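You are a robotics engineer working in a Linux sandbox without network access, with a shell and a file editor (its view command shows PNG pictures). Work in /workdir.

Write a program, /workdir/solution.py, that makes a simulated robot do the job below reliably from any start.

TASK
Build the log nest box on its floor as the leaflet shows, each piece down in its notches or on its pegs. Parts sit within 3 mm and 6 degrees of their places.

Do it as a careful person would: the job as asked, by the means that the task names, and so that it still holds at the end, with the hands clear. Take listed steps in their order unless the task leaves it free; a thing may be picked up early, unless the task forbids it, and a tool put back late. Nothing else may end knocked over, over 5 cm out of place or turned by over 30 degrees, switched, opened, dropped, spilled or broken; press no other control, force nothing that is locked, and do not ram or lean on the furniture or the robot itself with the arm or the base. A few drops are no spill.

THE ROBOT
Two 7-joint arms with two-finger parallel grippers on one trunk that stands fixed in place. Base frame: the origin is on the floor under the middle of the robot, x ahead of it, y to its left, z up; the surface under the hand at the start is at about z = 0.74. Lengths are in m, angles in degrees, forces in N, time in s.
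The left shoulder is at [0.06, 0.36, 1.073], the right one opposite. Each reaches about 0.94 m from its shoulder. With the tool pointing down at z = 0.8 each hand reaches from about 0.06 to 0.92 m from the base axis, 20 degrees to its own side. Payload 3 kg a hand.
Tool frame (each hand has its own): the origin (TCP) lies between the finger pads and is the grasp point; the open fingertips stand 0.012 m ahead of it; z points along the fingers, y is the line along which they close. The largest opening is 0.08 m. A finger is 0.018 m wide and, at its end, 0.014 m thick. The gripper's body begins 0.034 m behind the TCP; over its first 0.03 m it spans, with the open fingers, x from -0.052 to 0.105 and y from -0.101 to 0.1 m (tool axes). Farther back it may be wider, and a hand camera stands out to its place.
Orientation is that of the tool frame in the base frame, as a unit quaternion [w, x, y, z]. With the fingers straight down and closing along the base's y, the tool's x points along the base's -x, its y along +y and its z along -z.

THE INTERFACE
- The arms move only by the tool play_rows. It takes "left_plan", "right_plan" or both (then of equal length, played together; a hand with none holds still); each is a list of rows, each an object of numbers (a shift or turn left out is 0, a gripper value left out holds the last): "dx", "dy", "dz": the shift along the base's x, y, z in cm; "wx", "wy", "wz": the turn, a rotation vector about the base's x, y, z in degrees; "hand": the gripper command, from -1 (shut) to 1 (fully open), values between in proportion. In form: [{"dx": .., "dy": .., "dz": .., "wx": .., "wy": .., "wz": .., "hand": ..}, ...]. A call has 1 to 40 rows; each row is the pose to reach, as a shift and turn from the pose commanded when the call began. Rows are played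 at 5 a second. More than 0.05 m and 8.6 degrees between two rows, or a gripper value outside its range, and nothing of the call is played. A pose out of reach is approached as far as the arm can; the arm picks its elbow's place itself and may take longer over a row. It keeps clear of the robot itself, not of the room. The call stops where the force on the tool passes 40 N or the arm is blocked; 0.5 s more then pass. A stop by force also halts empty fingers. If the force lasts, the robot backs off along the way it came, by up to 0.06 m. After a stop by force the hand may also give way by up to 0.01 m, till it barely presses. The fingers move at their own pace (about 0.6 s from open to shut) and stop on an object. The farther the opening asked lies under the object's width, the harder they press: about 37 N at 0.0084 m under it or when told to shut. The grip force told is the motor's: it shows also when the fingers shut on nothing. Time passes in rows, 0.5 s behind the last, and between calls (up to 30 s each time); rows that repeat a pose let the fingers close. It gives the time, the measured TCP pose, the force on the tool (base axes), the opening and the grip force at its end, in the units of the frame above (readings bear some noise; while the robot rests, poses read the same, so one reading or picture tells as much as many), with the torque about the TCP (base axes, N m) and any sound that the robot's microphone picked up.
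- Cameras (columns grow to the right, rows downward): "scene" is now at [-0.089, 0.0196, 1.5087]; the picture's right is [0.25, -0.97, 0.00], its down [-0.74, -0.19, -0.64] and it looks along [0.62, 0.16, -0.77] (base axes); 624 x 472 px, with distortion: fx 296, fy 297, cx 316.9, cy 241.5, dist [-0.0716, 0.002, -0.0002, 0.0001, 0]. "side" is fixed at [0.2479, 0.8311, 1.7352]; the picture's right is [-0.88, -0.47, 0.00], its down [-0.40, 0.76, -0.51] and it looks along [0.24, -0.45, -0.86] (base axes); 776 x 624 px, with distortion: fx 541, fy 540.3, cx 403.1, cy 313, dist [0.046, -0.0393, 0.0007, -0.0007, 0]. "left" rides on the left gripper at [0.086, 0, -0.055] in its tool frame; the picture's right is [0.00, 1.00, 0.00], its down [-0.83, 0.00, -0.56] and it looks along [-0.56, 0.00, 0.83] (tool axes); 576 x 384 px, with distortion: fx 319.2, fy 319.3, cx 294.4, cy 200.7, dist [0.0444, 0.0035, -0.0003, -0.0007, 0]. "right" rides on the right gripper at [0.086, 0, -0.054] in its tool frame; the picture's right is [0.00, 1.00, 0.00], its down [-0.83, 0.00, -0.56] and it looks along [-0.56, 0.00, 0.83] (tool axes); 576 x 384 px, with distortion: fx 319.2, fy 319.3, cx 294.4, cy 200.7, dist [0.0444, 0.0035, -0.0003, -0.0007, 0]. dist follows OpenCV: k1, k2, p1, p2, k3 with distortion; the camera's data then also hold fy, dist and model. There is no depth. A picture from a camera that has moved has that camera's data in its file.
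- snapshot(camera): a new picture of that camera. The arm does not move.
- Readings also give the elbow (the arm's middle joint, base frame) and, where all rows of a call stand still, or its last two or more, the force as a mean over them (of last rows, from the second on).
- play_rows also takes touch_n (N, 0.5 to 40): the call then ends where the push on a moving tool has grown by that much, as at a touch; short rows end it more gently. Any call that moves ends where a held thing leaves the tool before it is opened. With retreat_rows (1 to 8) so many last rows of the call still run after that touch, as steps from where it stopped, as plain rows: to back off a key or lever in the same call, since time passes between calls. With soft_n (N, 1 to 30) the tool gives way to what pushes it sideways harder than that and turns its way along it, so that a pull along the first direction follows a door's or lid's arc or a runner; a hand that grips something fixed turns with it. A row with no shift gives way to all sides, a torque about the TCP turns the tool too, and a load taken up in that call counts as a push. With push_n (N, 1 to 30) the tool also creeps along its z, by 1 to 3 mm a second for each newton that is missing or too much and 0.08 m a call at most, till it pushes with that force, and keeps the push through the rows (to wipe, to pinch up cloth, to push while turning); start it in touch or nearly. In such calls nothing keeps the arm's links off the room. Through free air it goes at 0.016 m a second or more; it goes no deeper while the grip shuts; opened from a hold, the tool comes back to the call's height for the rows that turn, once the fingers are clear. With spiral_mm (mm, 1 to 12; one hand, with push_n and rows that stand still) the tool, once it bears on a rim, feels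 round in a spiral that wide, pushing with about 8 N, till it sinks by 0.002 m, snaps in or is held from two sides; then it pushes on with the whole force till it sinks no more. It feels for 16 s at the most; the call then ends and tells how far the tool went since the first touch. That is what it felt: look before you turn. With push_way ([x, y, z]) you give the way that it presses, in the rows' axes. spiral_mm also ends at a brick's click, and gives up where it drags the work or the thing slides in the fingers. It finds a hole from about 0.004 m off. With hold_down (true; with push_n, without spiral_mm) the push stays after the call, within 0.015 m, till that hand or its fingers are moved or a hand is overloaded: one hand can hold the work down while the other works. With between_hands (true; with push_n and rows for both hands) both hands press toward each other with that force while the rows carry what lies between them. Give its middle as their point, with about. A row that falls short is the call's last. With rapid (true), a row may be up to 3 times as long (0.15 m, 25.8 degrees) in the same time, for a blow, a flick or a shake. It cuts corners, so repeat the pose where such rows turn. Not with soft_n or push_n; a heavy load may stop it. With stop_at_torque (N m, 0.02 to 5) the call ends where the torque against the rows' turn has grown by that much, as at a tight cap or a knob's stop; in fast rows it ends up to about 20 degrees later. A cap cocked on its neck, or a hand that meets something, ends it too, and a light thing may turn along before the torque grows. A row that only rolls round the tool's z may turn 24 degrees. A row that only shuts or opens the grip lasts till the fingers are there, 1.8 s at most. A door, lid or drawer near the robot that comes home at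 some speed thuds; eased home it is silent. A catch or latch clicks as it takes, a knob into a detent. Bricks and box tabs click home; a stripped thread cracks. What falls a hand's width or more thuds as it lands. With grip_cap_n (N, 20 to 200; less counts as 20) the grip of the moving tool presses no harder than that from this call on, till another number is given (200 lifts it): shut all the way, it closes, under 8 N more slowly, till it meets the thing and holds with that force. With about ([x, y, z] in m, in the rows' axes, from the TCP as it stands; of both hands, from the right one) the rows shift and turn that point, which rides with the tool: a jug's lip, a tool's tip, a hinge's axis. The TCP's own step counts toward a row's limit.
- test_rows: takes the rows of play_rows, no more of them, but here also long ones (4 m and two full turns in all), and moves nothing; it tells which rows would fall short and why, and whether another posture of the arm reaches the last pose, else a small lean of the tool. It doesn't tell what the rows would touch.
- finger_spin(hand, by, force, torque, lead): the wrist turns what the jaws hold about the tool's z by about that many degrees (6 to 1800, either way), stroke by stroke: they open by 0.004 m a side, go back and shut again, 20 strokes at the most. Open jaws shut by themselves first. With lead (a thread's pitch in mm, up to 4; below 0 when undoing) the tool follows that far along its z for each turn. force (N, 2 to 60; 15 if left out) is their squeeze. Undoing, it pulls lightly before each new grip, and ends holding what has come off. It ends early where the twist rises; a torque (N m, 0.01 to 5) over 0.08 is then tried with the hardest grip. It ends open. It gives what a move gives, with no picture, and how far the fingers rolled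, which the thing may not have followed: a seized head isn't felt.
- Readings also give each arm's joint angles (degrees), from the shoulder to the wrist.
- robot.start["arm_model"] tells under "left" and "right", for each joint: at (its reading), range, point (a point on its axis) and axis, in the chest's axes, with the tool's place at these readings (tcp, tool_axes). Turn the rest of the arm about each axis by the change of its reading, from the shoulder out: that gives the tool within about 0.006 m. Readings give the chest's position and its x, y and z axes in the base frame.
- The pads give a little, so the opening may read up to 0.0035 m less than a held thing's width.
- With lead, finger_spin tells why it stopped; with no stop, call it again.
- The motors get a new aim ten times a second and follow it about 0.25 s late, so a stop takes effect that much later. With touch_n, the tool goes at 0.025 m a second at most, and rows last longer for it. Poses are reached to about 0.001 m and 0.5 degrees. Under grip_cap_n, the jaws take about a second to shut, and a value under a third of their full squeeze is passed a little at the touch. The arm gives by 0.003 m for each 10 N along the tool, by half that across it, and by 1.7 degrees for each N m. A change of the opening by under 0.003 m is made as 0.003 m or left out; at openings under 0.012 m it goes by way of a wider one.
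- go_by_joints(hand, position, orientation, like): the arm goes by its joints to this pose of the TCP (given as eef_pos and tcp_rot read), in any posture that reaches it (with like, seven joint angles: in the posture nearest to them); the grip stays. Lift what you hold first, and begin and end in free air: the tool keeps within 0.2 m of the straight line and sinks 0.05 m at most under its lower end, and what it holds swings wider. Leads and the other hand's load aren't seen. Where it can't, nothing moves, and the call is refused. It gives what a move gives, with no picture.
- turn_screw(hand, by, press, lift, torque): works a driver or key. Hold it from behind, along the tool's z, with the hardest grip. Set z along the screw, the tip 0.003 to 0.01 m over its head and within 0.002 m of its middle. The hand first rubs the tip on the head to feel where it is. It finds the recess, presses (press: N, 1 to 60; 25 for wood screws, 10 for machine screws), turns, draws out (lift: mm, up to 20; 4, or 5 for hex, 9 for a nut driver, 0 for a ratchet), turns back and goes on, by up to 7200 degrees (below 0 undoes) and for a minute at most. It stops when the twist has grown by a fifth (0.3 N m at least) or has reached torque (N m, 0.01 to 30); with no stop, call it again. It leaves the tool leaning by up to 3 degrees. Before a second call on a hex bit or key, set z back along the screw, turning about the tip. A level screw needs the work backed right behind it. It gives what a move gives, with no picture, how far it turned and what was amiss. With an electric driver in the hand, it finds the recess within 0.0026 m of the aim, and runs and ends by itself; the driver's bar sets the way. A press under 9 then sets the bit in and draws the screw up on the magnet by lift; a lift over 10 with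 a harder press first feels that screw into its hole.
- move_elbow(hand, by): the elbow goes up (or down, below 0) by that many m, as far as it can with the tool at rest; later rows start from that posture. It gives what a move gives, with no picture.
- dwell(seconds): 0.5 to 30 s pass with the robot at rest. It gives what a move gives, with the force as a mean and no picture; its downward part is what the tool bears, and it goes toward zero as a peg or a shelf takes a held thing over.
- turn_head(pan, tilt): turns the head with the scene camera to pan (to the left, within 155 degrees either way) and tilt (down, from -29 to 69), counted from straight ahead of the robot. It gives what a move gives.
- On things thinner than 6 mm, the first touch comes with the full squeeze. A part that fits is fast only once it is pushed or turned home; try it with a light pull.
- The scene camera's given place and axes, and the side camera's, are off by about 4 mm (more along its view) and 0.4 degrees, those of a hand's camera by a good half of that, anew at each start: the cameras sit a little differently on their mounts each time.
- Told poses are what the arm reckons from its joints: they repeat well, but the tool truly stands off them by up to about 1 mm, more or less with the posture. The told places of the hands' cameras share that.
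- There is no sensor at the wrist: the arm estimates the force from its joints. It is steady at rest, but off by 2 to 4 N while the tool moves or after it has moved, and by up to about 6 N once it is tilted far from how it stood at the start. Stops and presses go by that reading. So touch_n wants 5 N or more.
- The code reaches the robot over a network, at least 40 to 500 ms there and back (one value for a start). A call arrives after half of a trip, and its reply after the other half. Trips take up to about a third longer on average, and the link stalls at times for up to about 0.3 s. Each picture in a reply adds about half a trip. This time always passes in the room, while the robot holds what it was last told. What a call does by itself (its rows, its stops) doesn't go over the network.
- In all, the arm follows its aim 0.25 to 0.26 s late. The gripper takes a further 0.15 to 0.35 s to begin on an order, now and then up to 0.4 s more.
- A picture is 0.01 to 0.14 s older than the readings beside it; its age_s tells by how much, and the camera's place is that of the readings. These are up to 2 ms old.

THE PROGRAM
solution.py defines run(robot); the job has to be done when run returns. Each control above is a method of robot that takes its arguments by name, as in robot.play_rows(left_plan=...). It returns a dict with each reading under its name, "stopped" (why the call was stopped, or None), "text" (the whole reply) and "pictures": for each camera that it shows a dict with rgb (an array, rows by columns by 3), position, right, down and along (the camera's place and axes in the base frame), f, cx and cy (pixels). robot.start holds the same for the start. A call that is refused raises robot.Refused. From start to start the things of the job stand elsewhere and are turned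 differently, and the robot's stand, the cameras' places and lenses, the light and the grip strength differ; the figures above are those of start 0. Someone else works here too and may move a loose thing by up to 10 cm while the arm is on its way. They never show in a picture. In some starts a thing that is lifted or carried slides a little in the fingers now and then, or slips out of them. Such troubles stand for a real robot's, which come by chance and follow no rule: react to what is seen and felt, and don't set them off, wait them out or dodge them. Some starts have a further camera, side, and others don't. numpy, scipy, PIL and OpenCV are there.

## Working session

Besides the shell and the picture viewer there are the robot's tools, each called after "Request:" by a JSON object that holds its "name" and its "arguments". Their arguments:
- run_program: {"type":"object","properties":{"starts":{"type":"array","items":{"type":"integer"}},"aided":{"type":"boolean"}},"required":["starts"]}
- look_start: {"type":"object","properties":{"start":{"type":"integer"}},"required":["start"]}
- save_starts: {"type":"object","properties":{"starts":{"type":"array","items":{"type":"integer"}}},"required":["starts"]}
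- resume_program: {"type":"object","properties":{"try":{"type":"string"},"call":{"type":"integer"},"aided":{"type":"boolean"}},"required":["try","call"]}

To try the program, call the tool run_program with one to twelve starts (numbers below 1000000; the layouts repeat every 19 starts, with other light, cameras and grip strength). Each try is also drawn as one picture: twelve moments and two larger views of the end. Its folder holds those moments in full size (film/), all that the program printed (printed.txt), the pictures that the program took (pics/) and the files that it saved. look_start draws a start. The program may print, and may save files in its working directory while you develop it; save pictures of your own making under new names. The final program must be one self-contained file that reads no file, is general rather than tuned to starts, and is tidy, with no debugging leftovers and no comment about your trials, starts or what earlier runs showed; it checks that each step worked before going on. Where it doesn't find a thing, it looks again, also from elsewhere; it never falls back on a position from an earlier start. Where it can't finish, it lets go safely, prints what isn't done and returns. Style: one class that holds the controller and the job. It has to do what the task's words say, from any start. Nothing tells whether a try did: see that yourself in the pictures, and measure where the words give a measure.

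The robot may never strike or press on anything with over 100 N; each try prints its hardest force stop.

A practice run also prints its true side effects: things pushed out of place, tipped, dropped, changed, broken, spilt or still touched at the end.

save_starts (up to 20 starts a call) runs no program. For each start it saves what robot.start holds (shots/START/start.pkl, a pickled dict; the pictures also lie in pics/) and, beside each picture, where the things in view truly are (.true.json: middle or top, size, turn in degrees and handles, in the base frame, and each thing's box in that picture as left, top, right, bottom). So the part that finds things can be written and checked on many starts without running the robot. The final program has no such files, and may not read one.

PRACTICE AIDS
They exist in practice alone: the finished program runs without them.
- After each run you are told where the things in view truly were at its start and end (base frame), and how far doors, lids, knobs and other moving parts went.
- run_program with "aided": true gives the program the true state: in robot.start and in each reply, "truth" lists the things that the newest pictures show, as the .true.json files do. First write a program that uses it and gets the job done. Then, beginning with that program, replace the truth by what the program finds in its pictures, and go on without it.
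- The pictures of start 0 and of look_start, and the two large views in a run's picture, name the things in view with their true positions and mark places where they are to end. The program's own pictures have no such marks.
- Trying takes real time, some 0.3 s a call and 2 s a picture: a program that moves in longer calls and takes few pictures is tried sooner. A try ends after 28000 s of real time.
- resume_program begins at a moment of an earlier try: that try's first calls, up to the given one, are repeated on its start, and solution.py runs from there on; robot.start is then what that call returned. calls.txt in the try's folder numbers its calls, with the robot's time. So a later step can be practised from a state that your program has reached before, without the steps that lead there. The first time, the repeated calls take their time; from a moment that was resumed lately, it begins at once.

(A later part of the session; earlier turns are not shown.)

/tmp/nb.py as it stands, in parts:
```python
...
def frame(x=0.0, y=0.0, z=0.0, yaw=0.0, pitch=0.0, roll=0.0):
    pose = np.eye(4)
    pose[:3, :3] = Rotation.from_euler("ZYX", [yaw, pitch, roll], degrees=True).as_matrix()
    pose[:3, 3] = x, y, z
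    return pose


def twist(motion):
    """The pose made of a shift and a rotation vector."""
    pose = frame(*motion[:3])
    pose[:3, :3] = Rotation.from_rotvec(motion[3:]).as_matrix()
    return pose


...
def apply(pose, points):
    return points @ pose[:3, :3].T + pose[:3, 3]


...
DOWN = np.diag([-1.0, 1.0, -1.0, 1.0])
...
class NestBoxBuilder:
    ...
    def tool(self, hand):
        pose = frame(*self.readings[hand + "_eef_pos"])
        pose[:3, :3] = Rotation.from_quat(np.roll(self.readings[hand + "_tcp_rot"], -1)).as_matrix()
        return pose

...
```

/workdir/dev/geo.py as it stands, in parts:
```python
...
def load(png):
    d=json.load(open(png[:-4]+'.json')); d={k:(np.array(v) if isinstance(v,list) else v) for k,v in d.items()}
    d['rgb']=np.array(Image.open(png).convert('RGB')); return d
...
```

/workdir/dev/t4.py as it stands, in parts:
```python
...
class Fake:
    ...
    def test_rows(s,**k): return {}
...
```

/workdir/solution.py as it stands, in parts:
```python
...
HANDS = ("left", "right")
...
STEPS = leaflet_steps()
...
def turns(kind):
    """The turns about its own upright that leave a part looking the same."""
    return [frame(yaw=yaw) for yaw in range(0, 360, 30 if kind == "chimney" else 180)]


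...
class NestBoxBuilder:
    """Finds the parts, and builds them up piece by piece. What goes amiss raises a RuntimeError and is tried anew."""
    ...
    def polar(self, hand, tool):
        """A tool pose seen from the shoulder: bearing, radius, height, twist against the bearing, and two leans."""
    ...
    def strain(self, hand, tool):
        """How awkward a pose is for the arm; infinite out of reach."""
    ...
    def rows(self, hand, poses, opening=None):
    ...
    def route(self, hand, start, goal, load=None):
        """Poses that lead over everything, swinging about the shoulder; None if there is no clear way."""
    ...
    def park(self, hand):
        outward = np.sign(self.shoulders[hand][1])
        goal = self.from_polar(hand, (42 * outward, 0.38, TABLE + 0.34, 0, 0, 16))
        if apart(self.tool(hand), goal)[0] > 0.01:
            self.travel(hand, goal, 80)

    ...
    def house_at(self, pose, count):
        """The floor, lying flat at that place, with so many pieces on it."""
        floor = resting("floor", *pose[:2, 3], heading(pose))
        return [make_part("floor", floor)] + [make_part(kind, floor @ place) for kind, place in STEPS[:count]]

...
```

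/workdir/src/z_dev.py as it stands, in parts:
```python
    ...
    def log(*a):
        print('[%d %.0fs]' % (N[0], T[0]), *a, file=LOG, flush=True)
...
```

```bash
cd /workdir && grep -v TEST runs/010_start7/log.txt | awk -F'[][ ]' '$2>=405' | sed 's/the commanded pose[^[]*//' | cut -c1-170 | head -60; grep -c ASIDE runs/010_start7/log.txt; grep -E "step 1[6-9]|step 20" -A7 runs/010_start5/log.txt | grep -v TEST | tail -22 | cut -c1-170
```

```text
[406 783s]    fit roof [ 0.9  0.5  0.4 -0.  -0.  -0. ] like 0.92 agr 0.95 amt 256
[411 797s]    search roof [ 1.3  0.5 -4.3 -0.2 -0.2 -0.1] score 0.80
[411 797s]    fit floor [0. 0. 0. 0. 0. 0.] like 0.00 agr 0.00 amt 0
[413 799s]    search roof [-0.2  0.1  0.6 -0.  -0.3 -0.1] score 0.86
[413 799s]    fit floor [-0.9  0.1  0.3 -0.  -0.  -0. ] like 0.00 agr 0.61 amt 23
[414 802s]    lower short 1.89 dF [-1.4  1.2  4.9] w 0.0137 err [-0.5  0.1  1.9 -0.1  0.2 -0.3]
[417 806s]    fit floor [-0.4  1.   1.8 -0.   0.   0.1] like 0.60 agr 0.78 amt 372
[417 806s]    fit roof [-0.  -0.5  1.4 -0.5 -0.1 -0.1] like 0.82 agr 0.89 amt 249
[432 806s] == step 19 ASIDE left roof [0.472 0.697] cost 1.7 open 30 grip [ 0.   0.  19.5  0.   0.   0. ] 3s
[434 814s]    fit roof [ 1.   0.   0.4 -0.  -0.  -0. ] like 0.91 agr 0.94 amt 257
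[439 825s]    search roof [-1.5 -0.3 -0.2  0.1 -0.1  0.1] score 0.88
[439 825s]    fit floor [ 0. -0.  0.  0.  0.  0.] like 0.00 agr 0.00 amt 0
[441 828s] STOP left stopped in row 6 (left hand): the held thing left the tool; [0.4579, 0.5977, 0.7793] [0.3, -1.9, 1.5] 0.0 {}
[441 828s] PRINT Step 19: the roof left the fingers.
[473 869s] survey from 443 house 18 {'roof': 1, 'chimney': 1} [0.9 0.9]
[485 869s] == step 19 ASIDE left roof [0.456 0.597] cost 1.5 open 30 grip [ 0.   0.  19.5  0.   0.   0. ] 2s
[487 884s]    fit roof [ 0.7 -1.   0.2 -0.  -0.  -0.1] like 0.95 agr 0.97 amt 257
[492 894s]    search roof [-0.9 -0.6  0.2 -0.   0.1  0. ] score 0.87
[492 894s]    fit floor [-0.  0.  0.  0.  0. -0.] like 0.00 agr 0.00 amt 0
[494 899s]    lower short 1.23 dF [ 0.1 -2.   3.3] w 0.0137 err [ 0.3 -0.1  1.2 -0.1 -0.1 -0.3]
[497 903s]    fit roof [ 0.4 -0.1  0.4 -0.  -0.  -0.4] like 0.94 agr 0.96 amt 257
[509 903s] == step 19 ASIDE left roof [0.456 0.596] cost 1.5 open 30 grip [ 0.   0.  19.5  0.   0.   0. ] 2s
[511 907s]    fit roof [-0.2  0.2  0.2 -0.  -0.  -0. ] like 0.96 agr 0.98 amt 258
[516 916s]    search roof [-1.1  0.  -3.3  0.2 -0.1  0. ] score 0.89
[516 916s]    fit floor [-0.  0.  0.  0.  0. -0.] like 0.00 agr 0.00 amt 0
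[518 922s]    lower short 1.11 dF [ 1.4 -1.4  5.2] w 0.0137 err [ 0.4 -0.2  1.1  0.1  0.2 -0.2]
[521 925s]    fit roof [ 0.9 -0.9  0.3 -0.  -0.   0.1] like 0.94 agr 0.96 amt 259
[533 925s] == step 19 ASIDE left roof [0.457 0.572] cost 1.5 open 30 grip [ 0.   0.  19.5  0.   0.   0. ] 2s
[535 929s]    fit roof [-0.3  0.5  0.1 -0.  -0.  -0. ] like 0.93 agr 0.95 amt 257
[540 938s]    search roof [-0.4 -0.5  0.5  0.2  0.  -0. ] score 0.87
[540 938s]    fit floor [-0.  0.  0.  0.  0. -0.] like 0.00 agr 0.00 amt 0
[542 944s] STOP left stopped in row 17 (left hand): the force on the tool changed by as much as was asked; [0.4561, 0.5486, 0.7599] [2.4, -1.1, 0.9] 0.0137 {}
[542 944s]    lower short 0.94 dF [2.4 0.1 1. ] w 0.0137 err [ 0.  -0.1  0.9 -0.1 -0.  -0. ]
[545 948s]    fit roof [ 0.1  0.1  0.3 -0.  -0.  -0.1] like 0.93 agr 0.95 amt 257
[557 948s] == step 19 ASIDE left roof [0.456 0.548] cost 1.5 open 30 grip [ 0.   0.  19.5  0.   0.   0. ] 2s
[559 952s]    fit roof [ 0.1 -0.2  0.  -0.  -0.  -0. ] like 0.93 agr 0.95 amt 257
[564 962s]    search roof [-0.8 -0.4  0.9 -0.1  0.2  0.2] score 0.86
[564 962s]    fit floor [-0.  0.  0.  0.  0. -0.] like 0.00 agr 0.00 amt 0
[566 967s]    lower short 0.93 dF [-0.1  0.   3.9] w 0.0137 err [ 0.5 -0.1  0.9 -0.1 -0.2  0. ]
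[569 971s]    fit roof [ 0.8 -0.8  0.5 -0.  -0.  -0.2] like 0.94 agr 0.96 amt 257
[581 971s] == step 19 ASIDE left roof [0.457 0.548] cost 1.5 open 30 grip [ 0.   0.  19.5  0.   0.   0. ] 2s
[583 975s]    fit roof [ 0.1 -0.2 -0.1 -0.   0.   0. ] like 0.92 agr 0.95 amt 258
[588 984s]    search roof [ 0.2  0.1  1.   0.1 -0.3  0. ] score 0.88
[588 984s]    fit floor [-0.  0.  0.  0.  0. -0.] like 0.00 agr 0.00 amt 0
[590 990s] STOP left stopped in row 17 (left hand): the force on the tool changed by as much as was asked; [0.4571, 0.5244, 0.7595] [0.5, 0.7, 3.2] 0.0137 {}
[590 990s]    lower short 1.03 dF [-0.3 -0.1  3.6] w 0.0137 err [ 1.3 -0.1  1.  -0.1 -0.2 -0.2]
[593 994s]    fit roof [ 1.4 -0.9  0.4 -0.  -0.  -0.2] like 0.94 agr 0.96 amt 257
[606 994s] == step 19 ASIDE left roof [0.458 0.524] cost 1.5 open 30 grip [ 0.   0.  19.5  0.   0.   0. ] 2s
[608 998s]    fit roof [-0.3  0.2  0.1 -0.  -0.   0. ] like 0.92 agr 0.95 amt 258
[613 1008s]    search roof [ 0.7 -0.6 -0.2  0.4 -0.   0.1] score 0.83
[613 1008s]    fit floor [-0.  0.  0.  0.  0. -0.] like 0.00 agr 0.00 amt 0
[615 1013s]    lower short 0.70 dF [1.3 0.8 6.1] w 0.0137 err [ 0.2 -0.3  0.7 -0.2  0.1 -0.1]
[618 1017s]    fit roof [ 0.6 -0.4  0.4 -0.  -0.  -0.2] like 0.94 agr 0.96 amt 256
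[633 1017s] == step 19 ASIDE left roof [0.457 0.5  ] cost 1.5 open 30 grip [ 0.   0.  19.5  0.   0.   0. ] 2s
[635 1022s]    fit roof [-0.1  0.1 -0.  -0.  -0.   0. ] like 0.93 agr 0.96 amt 258
[640 1031s]    search roof [ 0.1 -0.4  0.9  0.  -0.1  0. ] score 0.87
[640 1031s]    fit floor [-0.  0.  0.  0.  0. -0.] like 0.00 agr 0.00 amt 0
[642 1036s]    lower short 1.09 dF [1.8 2.5 2.3] w 0.0137 err [ 0.5 -0.4  1.1  0.2 -0.1  0.4]
[645 1040s]    fit roof [ 0.7 -5.4  0.5 -0.  -0.   0.2] like 0.95 agr 0.97 amt 293
[660 1040s] == step 19 ASIDE left roof [0.457 0.495] cost 1.5 open 30 grip [ 0.   0.  19.5  0.   0.   0. ] 2s
44
[309 624s]    search roof [-0.4  0.4  0.1  0.2  0.   0. ] score 0.85
[309 624s]    fit floor [-0.9  1.1  0.9 -0.  -0.  -0. ] like 0.00 agr 0.95 amt 25
[310 627s]    lower short 0.43 dF [-0.7  1.6  3.3] w 0.0135 err [ 0.1 -0.5  0.4  0.3  0.  -0. ]
[313 631s]    fit floor [ 0.5  0.8 -0.   0.  -0.  -0. ] like 0.60 agr 0.79 amt 374
--
[326 631s] == step 19 build left roof [0.766 0.076] cost 7.7 open 30 grip [-28.3   0.   21.1   0.  -12.    0. ] 1s
[328 639s]    fit roof [ 1.2  0.7 -0.1 -0.  -0.   0. ] like 0.95 agr 0.95 amt 313
[329 644s] low elbow left [0.3839, 0.3939, 1.0492]
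[330 645s] low elbow left [0.3839, 0.3939, 1.0492]
[333 653s]    search roof [ 0.6  1.2 -0.2 -0.1 -0.4 -0.2] score 0.79
[333 653s]    fit floor [-0.5 -0.3 -0.  -0.  -0.  -0.4] like 0.69 agr 0.58 amt 382
[335 655s]    search roof [-0.3 -0.1  0.  -0.3  0.1 -0.1] score 0.79
[335 655s]    fit floor [ 0.6  0.7  1.2 -0.  -0.1  0. ] like 0.71 agr 0.62 amt 454
--
[341 668s] == step 20 build right chimney [ 0.395 -0.195] cost 4.7 open 36 grip [ 0.  0. 22.  0.  0.  0.] 1s
[343 672s]    fit chimney [-0.1 -0.1  0.1  0.   0.   0.2] like 0.74 agr 0.74 amt 77
[348 683s]    fit chimney [-0.3  0.6 -0.2 -0.3  0.   0. ] like 0.67 agr 0.67 amt 47
[348 683s]    fit floor [-0.1 -1.8  2.  -0.1 -0.  -0.1] like 0.00 agr 0.61 amt 1116
[350 685s]    fit chimney [-0.6  0.4  0.  -0.1 -0.3  0. ] like 0.62 agr 0.62 amt 46
[350 685s]    fit floor [ 0.3  0.5  1.6  0.  -0.1 -0. ] like 0.00 agr 0.62 amt 875
[351 689s]    lower short 0.10 dF [ 0.1 -0.4  0.3] w 0.02 err [ 0.3  0.4  0.1 -0.  -0.1 -0.1]
[354 692s]    fit floor [-0.2 -0.4  0.9 -0.  -0.  -0.1] like 0.00 agr 0.64 amt 1019
```

```bash
cd /workdir && cat > /tmp/q.py <<'E'
import sys; sys.path.insert(0,'dev')
from kit import *
for s,ns in ((1,range(280,293)),(7,range(160,171)),(8,range(250,258))):
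    F,S,TR,TO=pickle.load(open(f'runs/010_start{s}/fits.pkl','rb'))
    print(s)
    for n in ns:
        if n in TO: print(n,TO[n][:3])
E
python /tmp/q.py; python - <<'E'
import pickle
s=pickle.load(open('/workdir/shots/7/start.pkl','rb')); print(s['arm_model']['left']); print(s['chest position'])
E
```

```text
1
280 ('left', [0.4402, 0.3603, 1.0804], [-0.208, 0.002, 0.978, -0.003])
282 ('left', [0.3376, 0.0726, 1.0792], [-0.158, 0.384, 0.907, 0.068])
284 ('left', [0.6165, -0.0144, 1.0801], [-0.067, 0.292, 0.954, 0.02])
286 ('left', [0.7151, 0.2205, 1.0803], [-0.07, 0.106, 0.992, 0.006])
288 ('left', [0.72, 0.4763, 1.0797], [-0.069, -0.089, 0.994, -0.005])
290 ('left', [0.6356, 0.7017, 1.0806], [-0.068, -0.263, 0.962, -0.02])
291 ('left', [0.6351, 0.7025, 1.0807], [-0.067, -0.263, 0.962, -0.019])
292 ('left', [0.3424, 0.6141, 1.0803], [-0.13, -0.357, 0.924, -0.048])
7
160 ('left', [0.3375, 0.0725, 1.0804], [-0.161, 0.386, 0.906, 0.069])
162 ('left', [0.6158, -0.0141, 1.08], [-0.068, 0.293, 0.954, 0.022])
164 ('left', [0.7151, 0.2202, 1.0796], [-0.067, 0.102, 0.992, 0.005])
166 ('left', [0.7199, 0.4764, 1.0804], [-0.071, -0.087, 0.994, -0.006])
168 ('left', [0.6363, 0.7024, 1.0804], [-0.067, -0.262, 0.963, -0.017])
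169 ('left', [0.6347, 0.7042, 1.0805], [-0.067, -0.262, 0.962, -0.018])
170 ('left', [0.342, 0.6144, 1.0801], [-0.127, -0.356, 0.924, -0.046])
8
251 ('left', [0.7158, 0.2206, 1.0803], [-0.067, 0.104, 0.992, 0.008])
253 ('left', [0.7195, 0.4762, 1.0798], [-0.07, -0.086, 0.994, -0.007])
255 ('left', [0.635, 0.7037, 1.0801], [-0.068, -0.266, 0.962, -0.018])
256 ('left', [0.6335, 0.704, 1.08], [-0.068, -0.266, 0.961, -0.018])
257 ('left', [0.3422, 0.6141, 1.0796], [-0.128, -0.356, 0.924, -0.048])
{'at': [2.94, 0.82, -0.02, 118.79, -0.02, 60.45, 2.97], 'range': [[-164.0, 164.0], [-99.0, 99.0], [-164.0, 164.0], [6.0, 174.0], [-164.0, 164.0], [-33.0, 179.0], [-209.0, 119.0]], 'point': [[0.06, 0.36, 0.0], [0.06, 0.36, 0.0], [0.0645, 0.3598, 0.316], [0.1469, 0.3556, 0.3148], [0.521, 0.3365, 0.1967], [0.521, 0.3365, 0.1967], [0.6088, 0.3321, 0.0896]], 'axis': [[0.0, 0.0, -1.0], [0.0512, 0.9987, 0.0], [-0.0143, 0.0007, -0.9999], [0.0508, 0.9987, 0.0], [-0.8682, 0.0442, 0.4942], [0.051, 0.9987, 0.0004], [0.0011, -0.0004, 1.0]], 'slides': [False, False, False, False, False, False, False], 'tcp': [0.6087, 0.3321, -0.0104], 'tool_axes': [[-1.0, -0.0009, 0.0011], [-0.0009, 1.0, 0.0004], [-0.0011, 0.0004, -1.0]]}
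[-0.0001, 0.0, 1.0729]
```

```bash
cd /workdir && cat > dev/slides.py <<'E'
import sys; sys.path.insert(0,'dev')
from kit import *
import re
for d in sys.argv[1:]:
    F,S,TR,TO=pickle.load(open(d+'/fits.pkl','rb')); out=[]
    steps=[(int(m[1]),np.array(m[2].split(),float)) for m in re.finditer(r'\[(\d+) \d+s\] == step.*grip \[([^\]]*)\]',open(d+'/log.txt').read())]
    for n,h,pose,w,scene,before in F:
        if w>23 or n not in TR or 'log' not in scene[-1][0] or n>420: continue
        k=max(q for q in TO if q<n and TO[q][0]==h); tool=frame(*TO[k][1]); tool[:3,:3]=Rotation.from_quat(np.roll(TO[k][2],-1)).as_matrix()
        g=[s for s in steps if s[0]<n][-1][1]; nominal=tool@inv(twist(g/[1e3,1e3,1e3,57.3,57.3,57.3])@DOWN)
        th=TR[n]; th=th['things'] if isinstance(th,dict) and 'things' in th else th
        if isinstance(th,dict): th=sum((v['things'] if isinstance(v,dict) else v for v in th.values()),[])
        t=min(th,key=lambda t:norm(t['centre']-nominal[:3,3]))
        if norm(t['centre']-nominal[:3,3])>.025 or t['centre'][2]<.78: continue
        sl=apply(inv(nominal),np.array(t['centre']))*1e3; er=apply(inv(scene[-1][1]),np.array(t['centre']))*1e3
        out.append((n,*sl,t['tilt'],*er))
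    o=np.array(out); print(d,len(o),'slide med',np.median(o[:,1:5],0).round(1),'err med',np.median(o[:,5:],0).round(1),'sd',o[:,5:].std(0).round(1))
    m=np.median(o,0)
    for r in o:
        if (abs(r-m)[1:]>[2,1.6,2,1.5,2,1.6,2.5]).any(): print('    ',int(r[0]),'slide',r[1:4].round(1),'tilt',r[4],'err',r[5:].round(1))
E
python dev/slides.py runs/010_start[1-8]; grep floor alltrue.txt | cut -c1-90
```

```text
runs/010_start1 24 slide med [ 0.1 -0.   0.4  0.5] err med [-0.5 -0.5 -0.5] sd [0.5 0.6 0.5]
     272 slide [0.4 0.5 0.4] tilt 1.0 err [ 0.1  1.5 -1.3]
runs/010_start2 19 slide med [-1.1  0.2 -0.3  0. ] err med [-0.3  0.3 -0.8] sd [0.9 0.5 0.8]
     190 slide [-1.1 -0.  -0.3] tilt 0.0 err [-0.4  0.2 -3.9]
     205 slide [ 0.5 -0.3  0.5] tilt 3.0 err [ 0.9  0.2 -0.8]
     207 slide [ 1.2  0.6 -0.2] tilt 2.0 err [ 1.3  1.3 -1.7]
     219 slide [ 1.1  0.2 -1. ] tilt 0.0 err [ 1.5  0.5 -0.9]
runs/010_start3 28 slide med [ 0.5  0.2 -0.4  1. ] err med [-0.2 -0.5 -0.5] sd [2.5 0.3 0.9]
     50 slide [-1.7  0.3 -0.5] tilt 1.0 err [-0.3 -0.7 -0.5]
     113 slide [-0.2  0.3 -2.6] tilt 1.0 err [ 0.5 -0.2  0. ]
     179 slide [-1.7  0.6 -0.5] tilt 0.0 err [-0.6 -0.4 -0.7]
     206 slide [ 2.9  0.2 -0.5] tilt 0.0 err [-12.5  -0.5  -3.4]
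     208 slide [ 2.6  0.9 -0.5] tilt 2.0 err [-0.7 -0.5 -1.5]
     293 slide [-1.5  0.5 -0.6] tilt 0.0 err [-2.1  0.  -0.5]
     306 slide [ 3.2  0.1 -0.4] tilt 0.0 err [-0.4 -0.7 -2.3]
     322 slide [-2.   0.6 -0.4] tilt 0.0 err [-0.6 -0.2 -1.5]
runs/010_start4 28 slide med [ 0.  -0.  -0.3  0. ] err med [ 0.6 -0.5 -0.4] sd [0.9 0.6 1.3]
     48 slide [ 0.5  0.3 -0.5] tilt 1.0 err [ 0.6 -0.5 -6.3]
     50 slide [0.3 0.1 0.1] tilt 2.0 err [-0.  -1.  -0.3]
     77 slide [-0.7 -0.8 -1. ] tilt 1.0 err [-1.4 -1.7  0.1]
     79 slide [-0.4  0.4 -0.7] tilt 2.0 err [-1.4 -0.6  0.5]
     92 slide [ 2.4 -0.3 -0.7] tilt 0.0 err [ 1.6 -0.2 -0.7]
     94 slide [ 2.1  0.1 -0.4] tilt 0.0 err [ 1.5  0.6 -1.2]
     193 slide [-0.9 -0.7  0.5] tilt 1.0 err [-1.5 -1.4 -0.3]
     206 slide [ 2.3  0.  -0.3] tilt 0.0 err [ 1.9  0.4 -1.3]
runs/010_start5 29 slide med [0.5 0.5 0.  0. ] err med [ 0.2 -0.4 -0.1] sd [1.  0.5 0.6]
     64 slide [-1.6  1.1  0. ] tilt 0.0 err [-0.2 -0.2  0.2]
     77 slide [-1.2 -0.   2.1] tilt 0.0 err [-2.  -0.3  0.4]
     79 slide [-1.2 -0.8  2.2] tilt 1.0 err [-1.9 -1.   0.1]
     93 slide [-2.  -0.6  0.5] tilt 0.0 err [-2.  -1.1  0.4]
     122 slide [1.2 0.5 0.2] tilt 2.0 err [ 0.3 -0.8 -0.1]
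     151 slide [-1.7 -0.6 -0.5] tilt 0.0 err [-1.7 -0.8 -0.9]
     207 slide [-2.5 -0.7 -2.4] tilt 2.0 err [-1.4 -0.8 -1.7]
     209 slide [-1.6 -0.7 -2. ] tilt 1.0 err [-0.8 -1.1 -0.5]
     224 slide [2.6 0.6 0.9] tilt 0.0 err [ 0.6 -0.6  0.1]
     236 slide [ 1.8  1.4 -0.7] tilt 2.0 err [-0.3  0.4  0.1]
runs/010_start6 16 slide med [-0.7  0.  -0.5  0.5] err med [-0.6 -0.6 -0.9] sd [0.4 0.7 0.4]
     159 slide [-0.7 -0.2 -0.5] tilt 3.0 err [-0.4 -1.1 -1.1]
runs/010_start7 32 slide med [ 0.1  0.1 -0.3  0. ] err med [-0.4 -0.2 -0.4] sd [0.8 0.4 1.6]
     48 slide [ 1.5  0.5 -2.4] tilt 3.0 err [-0.2 -0.1 -0.2]
     113 slide [-1.5 -0.8 -3.3] tilt 0.0 err [-0.7 -0.4  0.1]
     115 slide [-0.7 -0.5 -2.9] tilt 1.0 err [-0.  -0.1 -0.3]
     141 slide [ 2.1  0.2 -0.2] tilt 0.0 err [-0.3 -0.4 -0.3]
     207 slide [-0.4  0.7  3.3] tilt 2.0 err [-1.8 -0.1  5.1]
     220 slide [-1.2  0.1 -2.7] tilt 3.0 err [-1.4 -0.3 -0.2]
     222 slide [-0.2  0.7 -2.9] tilt 1.0 err [-0.7 -0.2 -0.3]
     278 slide [ 0.7  0.4 -1.1] tilt 5.0 err [ 1.  -0.1 -0.5]
     307 slide [ 2.1  0.5 -0.7] tilt 0.0 err [-0.2  0.8 -0.7]
     334 slide [-0.7 -0.7 -0.5] tilt 0.0 err [ 2.5 -0.5 -6.9]
runs/010_start8 20 slide med [ 0.4  0.1 -0.2  1. ] err med [ 0.9 -0.3 -0.4] sd [7.3 0.5 2.1]
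     101 slide [-1.7  0.3 -1.5] tilt 1.0 err [ 0.2 -0.7 -0.7]
     197 slide [ 0.6  0.2 -0.9] tilt 0.0 err [19.6 -0.4 -1.5]
     199 slide [ 0.6  0.2 -0.5] tilt 0.0 err [19.1 -0.3 -4. ]
     202 slide [ 1.   0.3 -0.2] tilt 2.0 err [19.1 -0.2 -6.1]
     205 slide [ 0.3 -0.4 -0.6] tilt 2.0 err [17.9 -0.4 -7.3]
   nest box floor [0.543, 0.223, 0.755] [0.21, 0.17, 0.031] -179.0 0 [0.74, 0.771] {}
   nest box floor [0.532, 0.249, 0.755] [0.21, 0.17, 0.031] -4.0 0 [0.74, 0.771] {}
   nest box floor [0.573, 0.088, 0.755] [0.21, 0.17, 0.031] -6.0 0 [0.74, 0.771] {}
   nest box floor [0.585, 0.262, 0.755] [0.21, 0.17, 0.031] 175.0 0 [0.74, 0.771] {}
   nest box floor [0.431, 0.179, 0.755] [0.21, 0.17, 0.031] -173.0 0 [0.74, 0.771] {}
   nest box floor [0.54, 0.119, 0.755] [0.21, 0.17, 0.031] 169.0 0 [0.74, 0.771] {}
   nest box floor [0.531, 0.176, 0.755] [0.21, 0.17, 0.031] -175.0 0 [0.74, 0.771] {}
   nest box floor [0.404, 0.238, 0.755] [0.21, 0.17, 0.031] 91.0 0 [0.74, 0.771] {}
   nest box floor [0.597, 0.28, 0.755] [0.21, 0.17, 0.031] -174.0 0 [0.74, 0.771] {}
   nest box floor [0.5, 0.134, 0.755] [0.21, 0.17, 0.031] -169.0 0 [0.74, 0.771] {}
   nest box floor [0.579, 0.116, 0.755] [0.21, 0.17, 0.031] 177.0 0 [0.74, 0.771] {}
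   nest box floor [0.423, 0.147, 0.755] [0.21, 0.17, 0.031] 92.0 0 [0.74, 0.771] {}
   nest box floor [0.474, 0.168, 0.755] [0.21, 0.17, 0.031] -179.0 0 [0.74, 0.771] {}
   nest box floor [0.622, 0.187, 0.755] [0.21, 0.17, 0.031] -90.0 0 [0.74, 0.771] {}
   nest box floor [0.352, 0.156, 0.755] [0.21, 0.17, 0.031] 77.0 0 [0.74, 0.771] {}
   nest box floor [0.506, 0.141, 0.755] [0.21, 0.17, 0.031] 162.0 0 [0.74, 0.771] {}
   nest box floor [0.517, 0.168, 0.755] [0.21, 0.17, 0.031] 174.0 0 [0.74, 0.771] {}
   nest box floor [0.571, 0.121, 0.755] [0.21, 0.17, 0.031] -173.0 0 [0.74, 0.771] {}
   nest box floor [0.568, 0.19, 0.755] [0.21, 0.17, 0.031] 168.0 0 [0.74, 0.771] {}
```

```bash
cd /workdir && mkdir -p exp && cat > exp/reach.py <<'E'


def run(robot):
    import re
    job = NestBoxBuilder(robot); L = open('log.txt', 'w')
    for h in HANDS: job.park(h)
    print(job.readings['left_joint angles'], job.readings['right_joint angles'], file=L)
    floors = {0: [(0.404, 0.238, 91)], 1: [(0.352, 0.156, 77)], 2: [(0.622, 0.187, 90)], 3: [(0.423, 0.147, 92)]}
    import pickle
    key = {0.4976: 0}.get(robot.start['left_eef_pos'][0])
    for k, x in KEYS.items():
        if abs(robot.start['left_eef_pos'][0] - x) < 1e-4: key = k
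    for fx, fy, yaw in floors[key]:
        job.house = job.house_at(frame(fx, fy, 0, yaw), 17)
        for step in (17, 18):
            goal = job.house[0].pose @ STEPS[step][1]
            for hand in HANDS:
                for t, turn in enumerate(turns('roof')):
                    out = []
                    for pitch in (-32, -22, -12, 0, 12, 22, 32):
                        put = goal @ turn @ frame(0, 0, .0195) @ frame(pitch=pitch) @ DOWN
                        over = goal @ frame(z=.07) @ inv(goal) @ put
                        poses = job.route(hand, job.tool(hand), over)
                        st = job.strain(hand, put)
                        if poses is None: out.append('%d:noroute' % pitch); continue
                        r = robot.test_rows(**job.rows(hand, poses[::4] + [over, put]))
                        msg = [v for q, v in r.items() if 'fall short' in q]
                        m = 'OK' if not msg else re.sub(r'\(1 is at the shoulder\)|the arm would meet the |row \d+(, \d+)*|of the arm reaches the last pose|degrees|short by', '', msg[0])
                        out.append('%d: s%.1f %s' % (pitch, st, m))
                    print((fx, fy, yaw), 'roof at', goal[:2, 3].round(2), hand, 'yaw %d' % job.polar(hand, goal @ turn @ DOWN)[3], file=L)
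                    print('   ' + '\n   '.join(out), file=L, flush=True)
E
python - <<'E'
import pickle
K={k:pickle.load(open(f'/workdir/shots/{s}/start.pkl','rb'))['left_eef_pos'][0] for k,s in enumerate((7,14,13,11))}
open('/workdir/exp/keys.py','w').write('\nKEYS=%r\n'%K); print(K)
for s in range(19):
    st=pickle.load(open(f'/workdir/shots/{s}/start.pkl','rb')); print(s,st['chest position'],st['arm_model']['left']['point'][0],st['left_joint angles'])
E
cat src/[a-y]_*.py exp/reach.py exp/keys.py > solution.py
```

```text
{0: 0.6086, 1: 0.5935, 2: 0.5636, 3: 0.4092}
0 [0.0, -0.0001, 1.073] [0.06, 0.36, 0.0] [13.7, -12.1, 6.2, 136.4, 1.6, 55.8, 18.8]
1 [0.0001, 0.0001, 1.0729] [0.06, 0.36, 0.0] [4.3, -19.2, 6.0, 145.0, 2.4, 54.1, 8.5]
2 [-0.0001, 0.0, 1.0732] [0.06, 0.36, 0.0] [21.2, 2.5, 5.0, 120.6, -0.3, 57.0, 26.3]
3 [-0.0001, -0.0001, 1.073] [0.06, 0.36, 0.0] [8.0, -9.4, 6.3, 128.0, 1.2, 61.3, 13.7]
4 [0.0001, 0.0001, 1.0729] [0.06, 0.36, 0.0] [16.8, 0.8, 4.2, 118.8, -0.1, 60.4, 21.0]
5 [0.0001, 0.0001, 1.0727] [0.06, 0.36, 0.0] [20.0, 9.3, 5.2, 107.4, -0.9, 63.3, 25.5]
6 [-0.0002, -0.0, 1.0731] [0.06, 0.36, 0.0] [12.8, 0.7, 5.8, 126.9, -0.1, 52.4, 18.7]
7 [-0.0001, 0.0, 1.0729] [0.06, 0.36, 0.0] [2.9, 0.8, 0.0, 118.8, 0.0, 60.4, 3.0]
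8 [0.0, -0.0002, 1.073] [0.06, 0.36, 0.0] [4.7, 2.8, -0.3, 125.2, 0.0, 52.0, 4.4]
9 [0.0, -0.0003, 1.0733] [0.06, 0.36, 0.0] [12.9, 12.7, 4.2, 107.5, -1.1, 59.8, 17.5]
10 [-0.0, 0.0, 1.0728] [0.06, 0.36, 0.0] [18.4, 21.6, 4.2, 95.5, -1.7, 62.9, 23.1]
11 [-0.0001, -0.0001, 1.0728] [0.06, 0.36, 0.0] [-25.2, -25.5, 63.5, 132.0, 25.7, 62.5, 23.4]
12 [-0.0, -0.0001, 1.073] [0.06, 0.36, 0.0] [13.5, -9.4, 4.9, 139.8, 1.1, 49.7, 17.7]
13 [0.0, 0.0, 1.0731] [0.06, 0.36, 0.0] [3.2, -5.8, 3.2, 127.9, 0.4, 57.9, 6.2]
14 [-0.0001, 0.0001, 1.073] [0.06, 0.36, 0.0] [17.8, 6.4, 4.0, 115.8, -0.5, 57.8, 22.0]
15 [0.0, -0.0001, 1.0731] [0.06, 0.36, 0.0] [21.1, -0.6, 7.3, 129.1, 0.1, 51.5, 28.5]
16 [0.0, -0.0001, 1.0731] [0.06, 0.36, 0.0] [12.2, 12.5, 6.2, 113.2, -1.7, 54.4, 19.2]
17 [-0.0, -0.0002, 1.073] [0.06, 0.36, 0.0] [20.9, 2.0, 4.5, 114.8, -0.2, 63.1, 25.4]
18 [0.0, 0.0001, 1.073] [0.06, 0.36, 0.0] [17.1, -2.1, 5.2, 125.0, 0.2, 57.1, 22.3]
```

Request:
{"name": "run_program", "arguments": {"starts": [7,14,13,11], "aided": true}}

```text
start 7: the program ran to its end; ended at 13 s after 58 calls; force stops 0; side effects: none; picture: runs/011_start7/film.png
truly, at the start (base frame, m): nest box floor middle [0.404, 0.238, 0.755], turned 91.0 degrees; long notched log middle [0.262, 0.513, 0.751], turned -91.0 degrees; long notched log middle [0.321, 0.486, 0.751], turned -91.0 degrees; short notched log middle [0.263, 0.102, 0.751], turned 102.0 degrees; short notched log middle [0.318, 0.022, 0.751], turned -91.0 degrees; long notched log middle [0.368, 0.477, 0.751], turned -92.0 degrees; long notched log middle [0.436, 0.498, 0.751], turned -91.0 degrees; short notched log middle [0.395, -0.267, 0.751], turned 3.0 degrees; short notched log middle [0.41, 0.023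, 0.751], turned -63.0 degrees; long notched log middle [0.483, 0.507, 0.751], turned -86.0 degrees; long notched log middle [0.531, 0.424, 0.751], turned -91.0 degrees; short notched log middle [0.485, 0.035, 0.751], turned -90.0 degrees; short notched log middle [0.535, 0.035, 0.751], turned -90.0 degrees; long notched log middle [0.591, 0.466, 0.751], turned -78.0 degrees; long notched log middle [0.682, 0.452, 0.751], turned 84.0 degrees; holed gable middle [0.66, -0.174, 0.771], turned -91.0 degrees
truly, at the end (base frame, m): nest box floor middle [0.404, 0.238, 0.755], turned 91.0 degrees; long notched log middle [0.262, 0.513, 0.751], turned -91.0 degrees; long notched log middle [0.321, 0.486, 0.751], turned -91.0 degrees; short notched log middle [0.263, 0.102, 0.751], turned 102.0 degrees; short notched log middle [0.318, 0.022, 0.751], turned -91.0 degrees; long notched log middle [0.368, 0.477, 0.751], turned -92.0 degrees; long notched log middle [0.436, 0.498, 0.751], turned -91.0 degrees; short notched log middle [0.395, -0.267, 0.751], turned 3.0 degrees; short notched log middle [0.41, 0.023, 0.751], turned -63.0 degrees; long notched log middle [0.483, 0.507, 0.751], turned -86.0 degrees; long notched log middle [0.531, 0.424, 0.751], turned -91.0 degrees; short notched log middle [0.485, 0.035, 0.751], turned -90.0 degrees; short notched log middle [0.535, 0.035, 0.751], turned -90.0 degrees; long notched log middle [0.591, 0.466, 0.751], turned -78.0 degrees; long notched log middle [0.682, 0.452, 0.751], turned 84.0 degrees; holed gable middle [0.66, -0.174, 0.771], turned -91.0 degrees

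start 14: the program ran to its end; ended at 25 s after 58 calls; force stops 0; side effects: none; picture: runs/011_start14/film.png
truly, at the start (base frame, m): nest box floor middle [0.352, 0.156, 0.755], turned 77.0 degrees; long notched log middle [0.277, 0.41, 0.751], turned -97.0 degrees; long notched log middle [0.335, 0.387, 0.751], turned -85.0 degrees; short notched log middle [0.281, -0.104, 0.751], turned 79.0 degrees; short notched log middle [0.335, -0.065, 0.751], turned -90.0 degrees; long notched log middle [0.385, 0.385, 0.751], turned -90.0 degrees; long notched log middle [0.435, 0.385, 0.751], turned -90.0 degrees; short notched log middle [0.382, -0.061, 0.751], turned -88.0 degrees; short notched log middle [0.446, -0.092, 0.751], turned -89.0 degrees; long notched log middle [0.479, 0.394, 0.751], turned -91.0 degrees; long notched log middle [0.533, 0.375, 0.751], turned -87.0 degrees; short notched log middle [0.485, -0.065, 0.751], turned -90.0 degrees; short notched log middle [0.531, -0.074, 0.751], turned -93.0 degrees; long notched log middle [0.578, 0.42, 0.751], turned -92.0 degrees; long notched log middle [0.763, 0.439, 0.751], turned -37.0 degrees; holed gable middle [0.573, -0.227, 0.771], turned -100.0 degrees
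truly, at the end (base frame, m): nest box floor middle [0.352, 0.156, 0.755], turned 77.0 degrees; long notched log middle [0.277, 0.41, 0.751], turned -97.0 degrees; long notched log middle [0.335, 0.387, 0.751], turned -85.0 degrees; short notched log middle [0.281, -0.104, 0.751], turned 79.0 degrees; short notched log middle [0.335, -0.065, 0.751], turned -90.0 degrees; long notched log middle [0.385, 0.385, 0.751], turned -90.0 degrees; long notched log middle [0.435, 0.385, 0.751], turned -90.0 degrees; short notched log middle [0.382, -0.061, 0.751], turned -88.0 degrees; short notched log middle [0.446, -0.092, 0.751], turned -89.0 degrees; long notched log middle [0.479, 0.394, 0.751], turned -91.0 degrees; long notched log middle [0.533, 0.375, 0.751], turned -87.0 degrees; short notched log middle [0.485, -0.065, 0.751], turned -90.0 degrees; short notched log middle [0.531, -0.074, 0.751], turned -93.0 degrees; long notched log middle [0.578, 0.42, 0.751], turned -92.0 degrees; long notched log middle [0.763, 0.439, 0.751], turned -37.0 degrees; holed gable middle [0.573, -0.227, 0.771], turned -100.0 degrees

start 13: the program ran to its end; ended at 11 s after 58 calls; force stops 0; side effects: none; picture: runs/011_start13/film.png
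truly, at the start (base frame, m): nest box floor middle [0.622, 0.187, 0.755], turned -90.0 degrees; long notched log middle [0.442, 0.451, 0.751], turned -89.0 degrees; long notched log middle [0.498, 0.443, 0.751], turned -96.0 degrees; short notched log middle [0.441, 0.01, 0.751], turned -89.0 degrees; short notched log middle [0.487, 0.021, 0.751], turned -91.0 degrees; long notched log middle [0.547, 0.403, 0.751], turned 89.0 degrees; long notched log middle [0.585, 0.435, 0.751], turned -90.0 degrees; short notched log middle [0.535, -0.015, 0.751], turned -90.0 degrees; short notched log middle [0.456, 0.235, 0.751], turned -118.0 degrees; long notched log middle [0.639, 0.476, 0.751], turned -84.0 degrees; long notched log middle [0.694, 0.42, 0.751], turned -91.0 degrees; short notched log middle [0.608, -0.051, 0.751], turned -111.0 degrees; short notched log middle [0.678, -0.072, 0.751], turned -86.0 degrees; long notched log middle [0.742, 0.443, 0.751], turned -93.0 degrees; long notched log middle [0.838, 0.421, 0.751], turned -98.0 degrees; holed gable middle [0.732, -0.229, 0.771], turned -125.0 degrees
truly, at the end (base frame, m): nest box floor middle [0.622, 0.187, 0.755], turned -90.0 degrees; long notched log middle [0.442, 0.451, 0.751], turned -89.0 degrees; long notched log middle [0.498, 0.443, 0.751], turned -96.0 degrees; short notched log middle [0.441, 0.01, 0.751], turned -89.0 degrees; short notched log middle [0.487, 0.021, 0.751], turned -91.0 degrees; long notched log middle [0.547, 0.403, 0.751], turned 89.0 degrees; long notched log middle [0.585, 0.435, 0.751], turned -90.0 degrees; short notched log middle [0.535, -0.015, 0.751], turned -90.0 degrees; short notched log middle [0.456, 0.235, 0.751], turned -118.0 degrees;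 long notched log middle [0.639, 0.476, 0.751], turned -84.0 degrees; long notched log middle [0.694, 0.42, 0.751], turned -91.0 degrees; short notched log middle [0.608, -0.051, 0.751], turned -111.0 degrees; short notched log middle [0.678, -0.072, 0.751], turned -86.0 degrees; long notched log middle [0.742, 0.443, 0.751], turned -93.0 degrees; long notched log middle [0.838, 0.421, 0.751], turned -98.0 degrees; holed gable middle [0.732, -0.229, 0.771], turned -125.0 degrees

start 11: the program ran to its end; ended at 24 s after 58 calls; force stops 0; side effects: none; picture: runs/011_start11/film.png
truly, at the start (base frame, m): nest box floor middle [0.423, 0.147, 0.755], turned 92.0 degrees; long notched log middle [0.321, 0.393, 0.751], turned -92.0 degrees; long notched log middle [0.379, 0.401, 0.751], turned -84.0 degrees; short notched log middle [0.343, -0.06, 0.751], turned -90.0 degrees; short notched log middle [0.398, -0.077, 0.751], turned -90.0 degrees; long notched log middle [0.436, 0.423, 0.751], turned -84.0 degrees; long notched log middle [0.488, 0.396, 0.751], turned -93.0 degrees; short notched log middle [0.464, -0.074, 0.751], turned -89.0 degrees; short notched log middle [0.297, -0.032, 0.751], turned -92.0 degrees; long notched log middle [0.541, 0.401, 0.751], turned -92.0 degrees; long notched log middle [0.593, 0.414, 0.751], turned -89.0 degrees; short notched log middle [0.79, -0.111, 0.751], turned 84.0 degrees; short notched log middle [0.452, -0.369, 0.751], turned 55.0 degrees; long notched log middle [0.647, 0.402, 0.751], turned -99.0 degrees; long notched log middle [0.752, 0.491, 0.751], turned 90.0 degrees; holed gable middle [0.528, -0.137, 0.771], turned -180.0 degrees
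truly, at the end (base frame, m): nest box floor middle [0.423, 0.147, 0.755], turned 92.0 degrees; long notched log middle [0.321, 0.393, 0.751], turned -92.0 degrees; long notched log middle [0.379, 0.401, 0.751], turned -84.0 degrees; short notched log middle [0.343, -0.06, 0.751], turned -90.0 degrees; short notched log middle [0.398, -0.077, 0.751], turned -90.0 degrees; long notched log middle [0.436, 0.423, 0.751], turned -84.0 degrees; long notched log middle [0.488, 0.396, 0.751], turned -93.0 degrees; short notched log middle [0.464, -0.074, 0.751], turned -89.0 degrees; short notched log middle [0.297, -0.032, 0.751], turned -92.0 degrees; long notched log middle [0.541, 0.401, 0.751], turned -92.0 degrees; long notched log middle [0.593, 0.414, 0.751], turned -89.0 degrees; short notched log middle [0.79, -0.111, 0.751], turned 84.0 degrees; short notched log middle [0.452, -0.369, 0.751], turned 55.0 degrees; long notched log middle [0.647, 0.402, 0.751], turned -99.0 degrees; long notched log middle [0.752, 0.491, 0.751], turned 90.0 degrees; holed gable middle [0.528, -0.137, 0.771], turned -180.0 degrees
```

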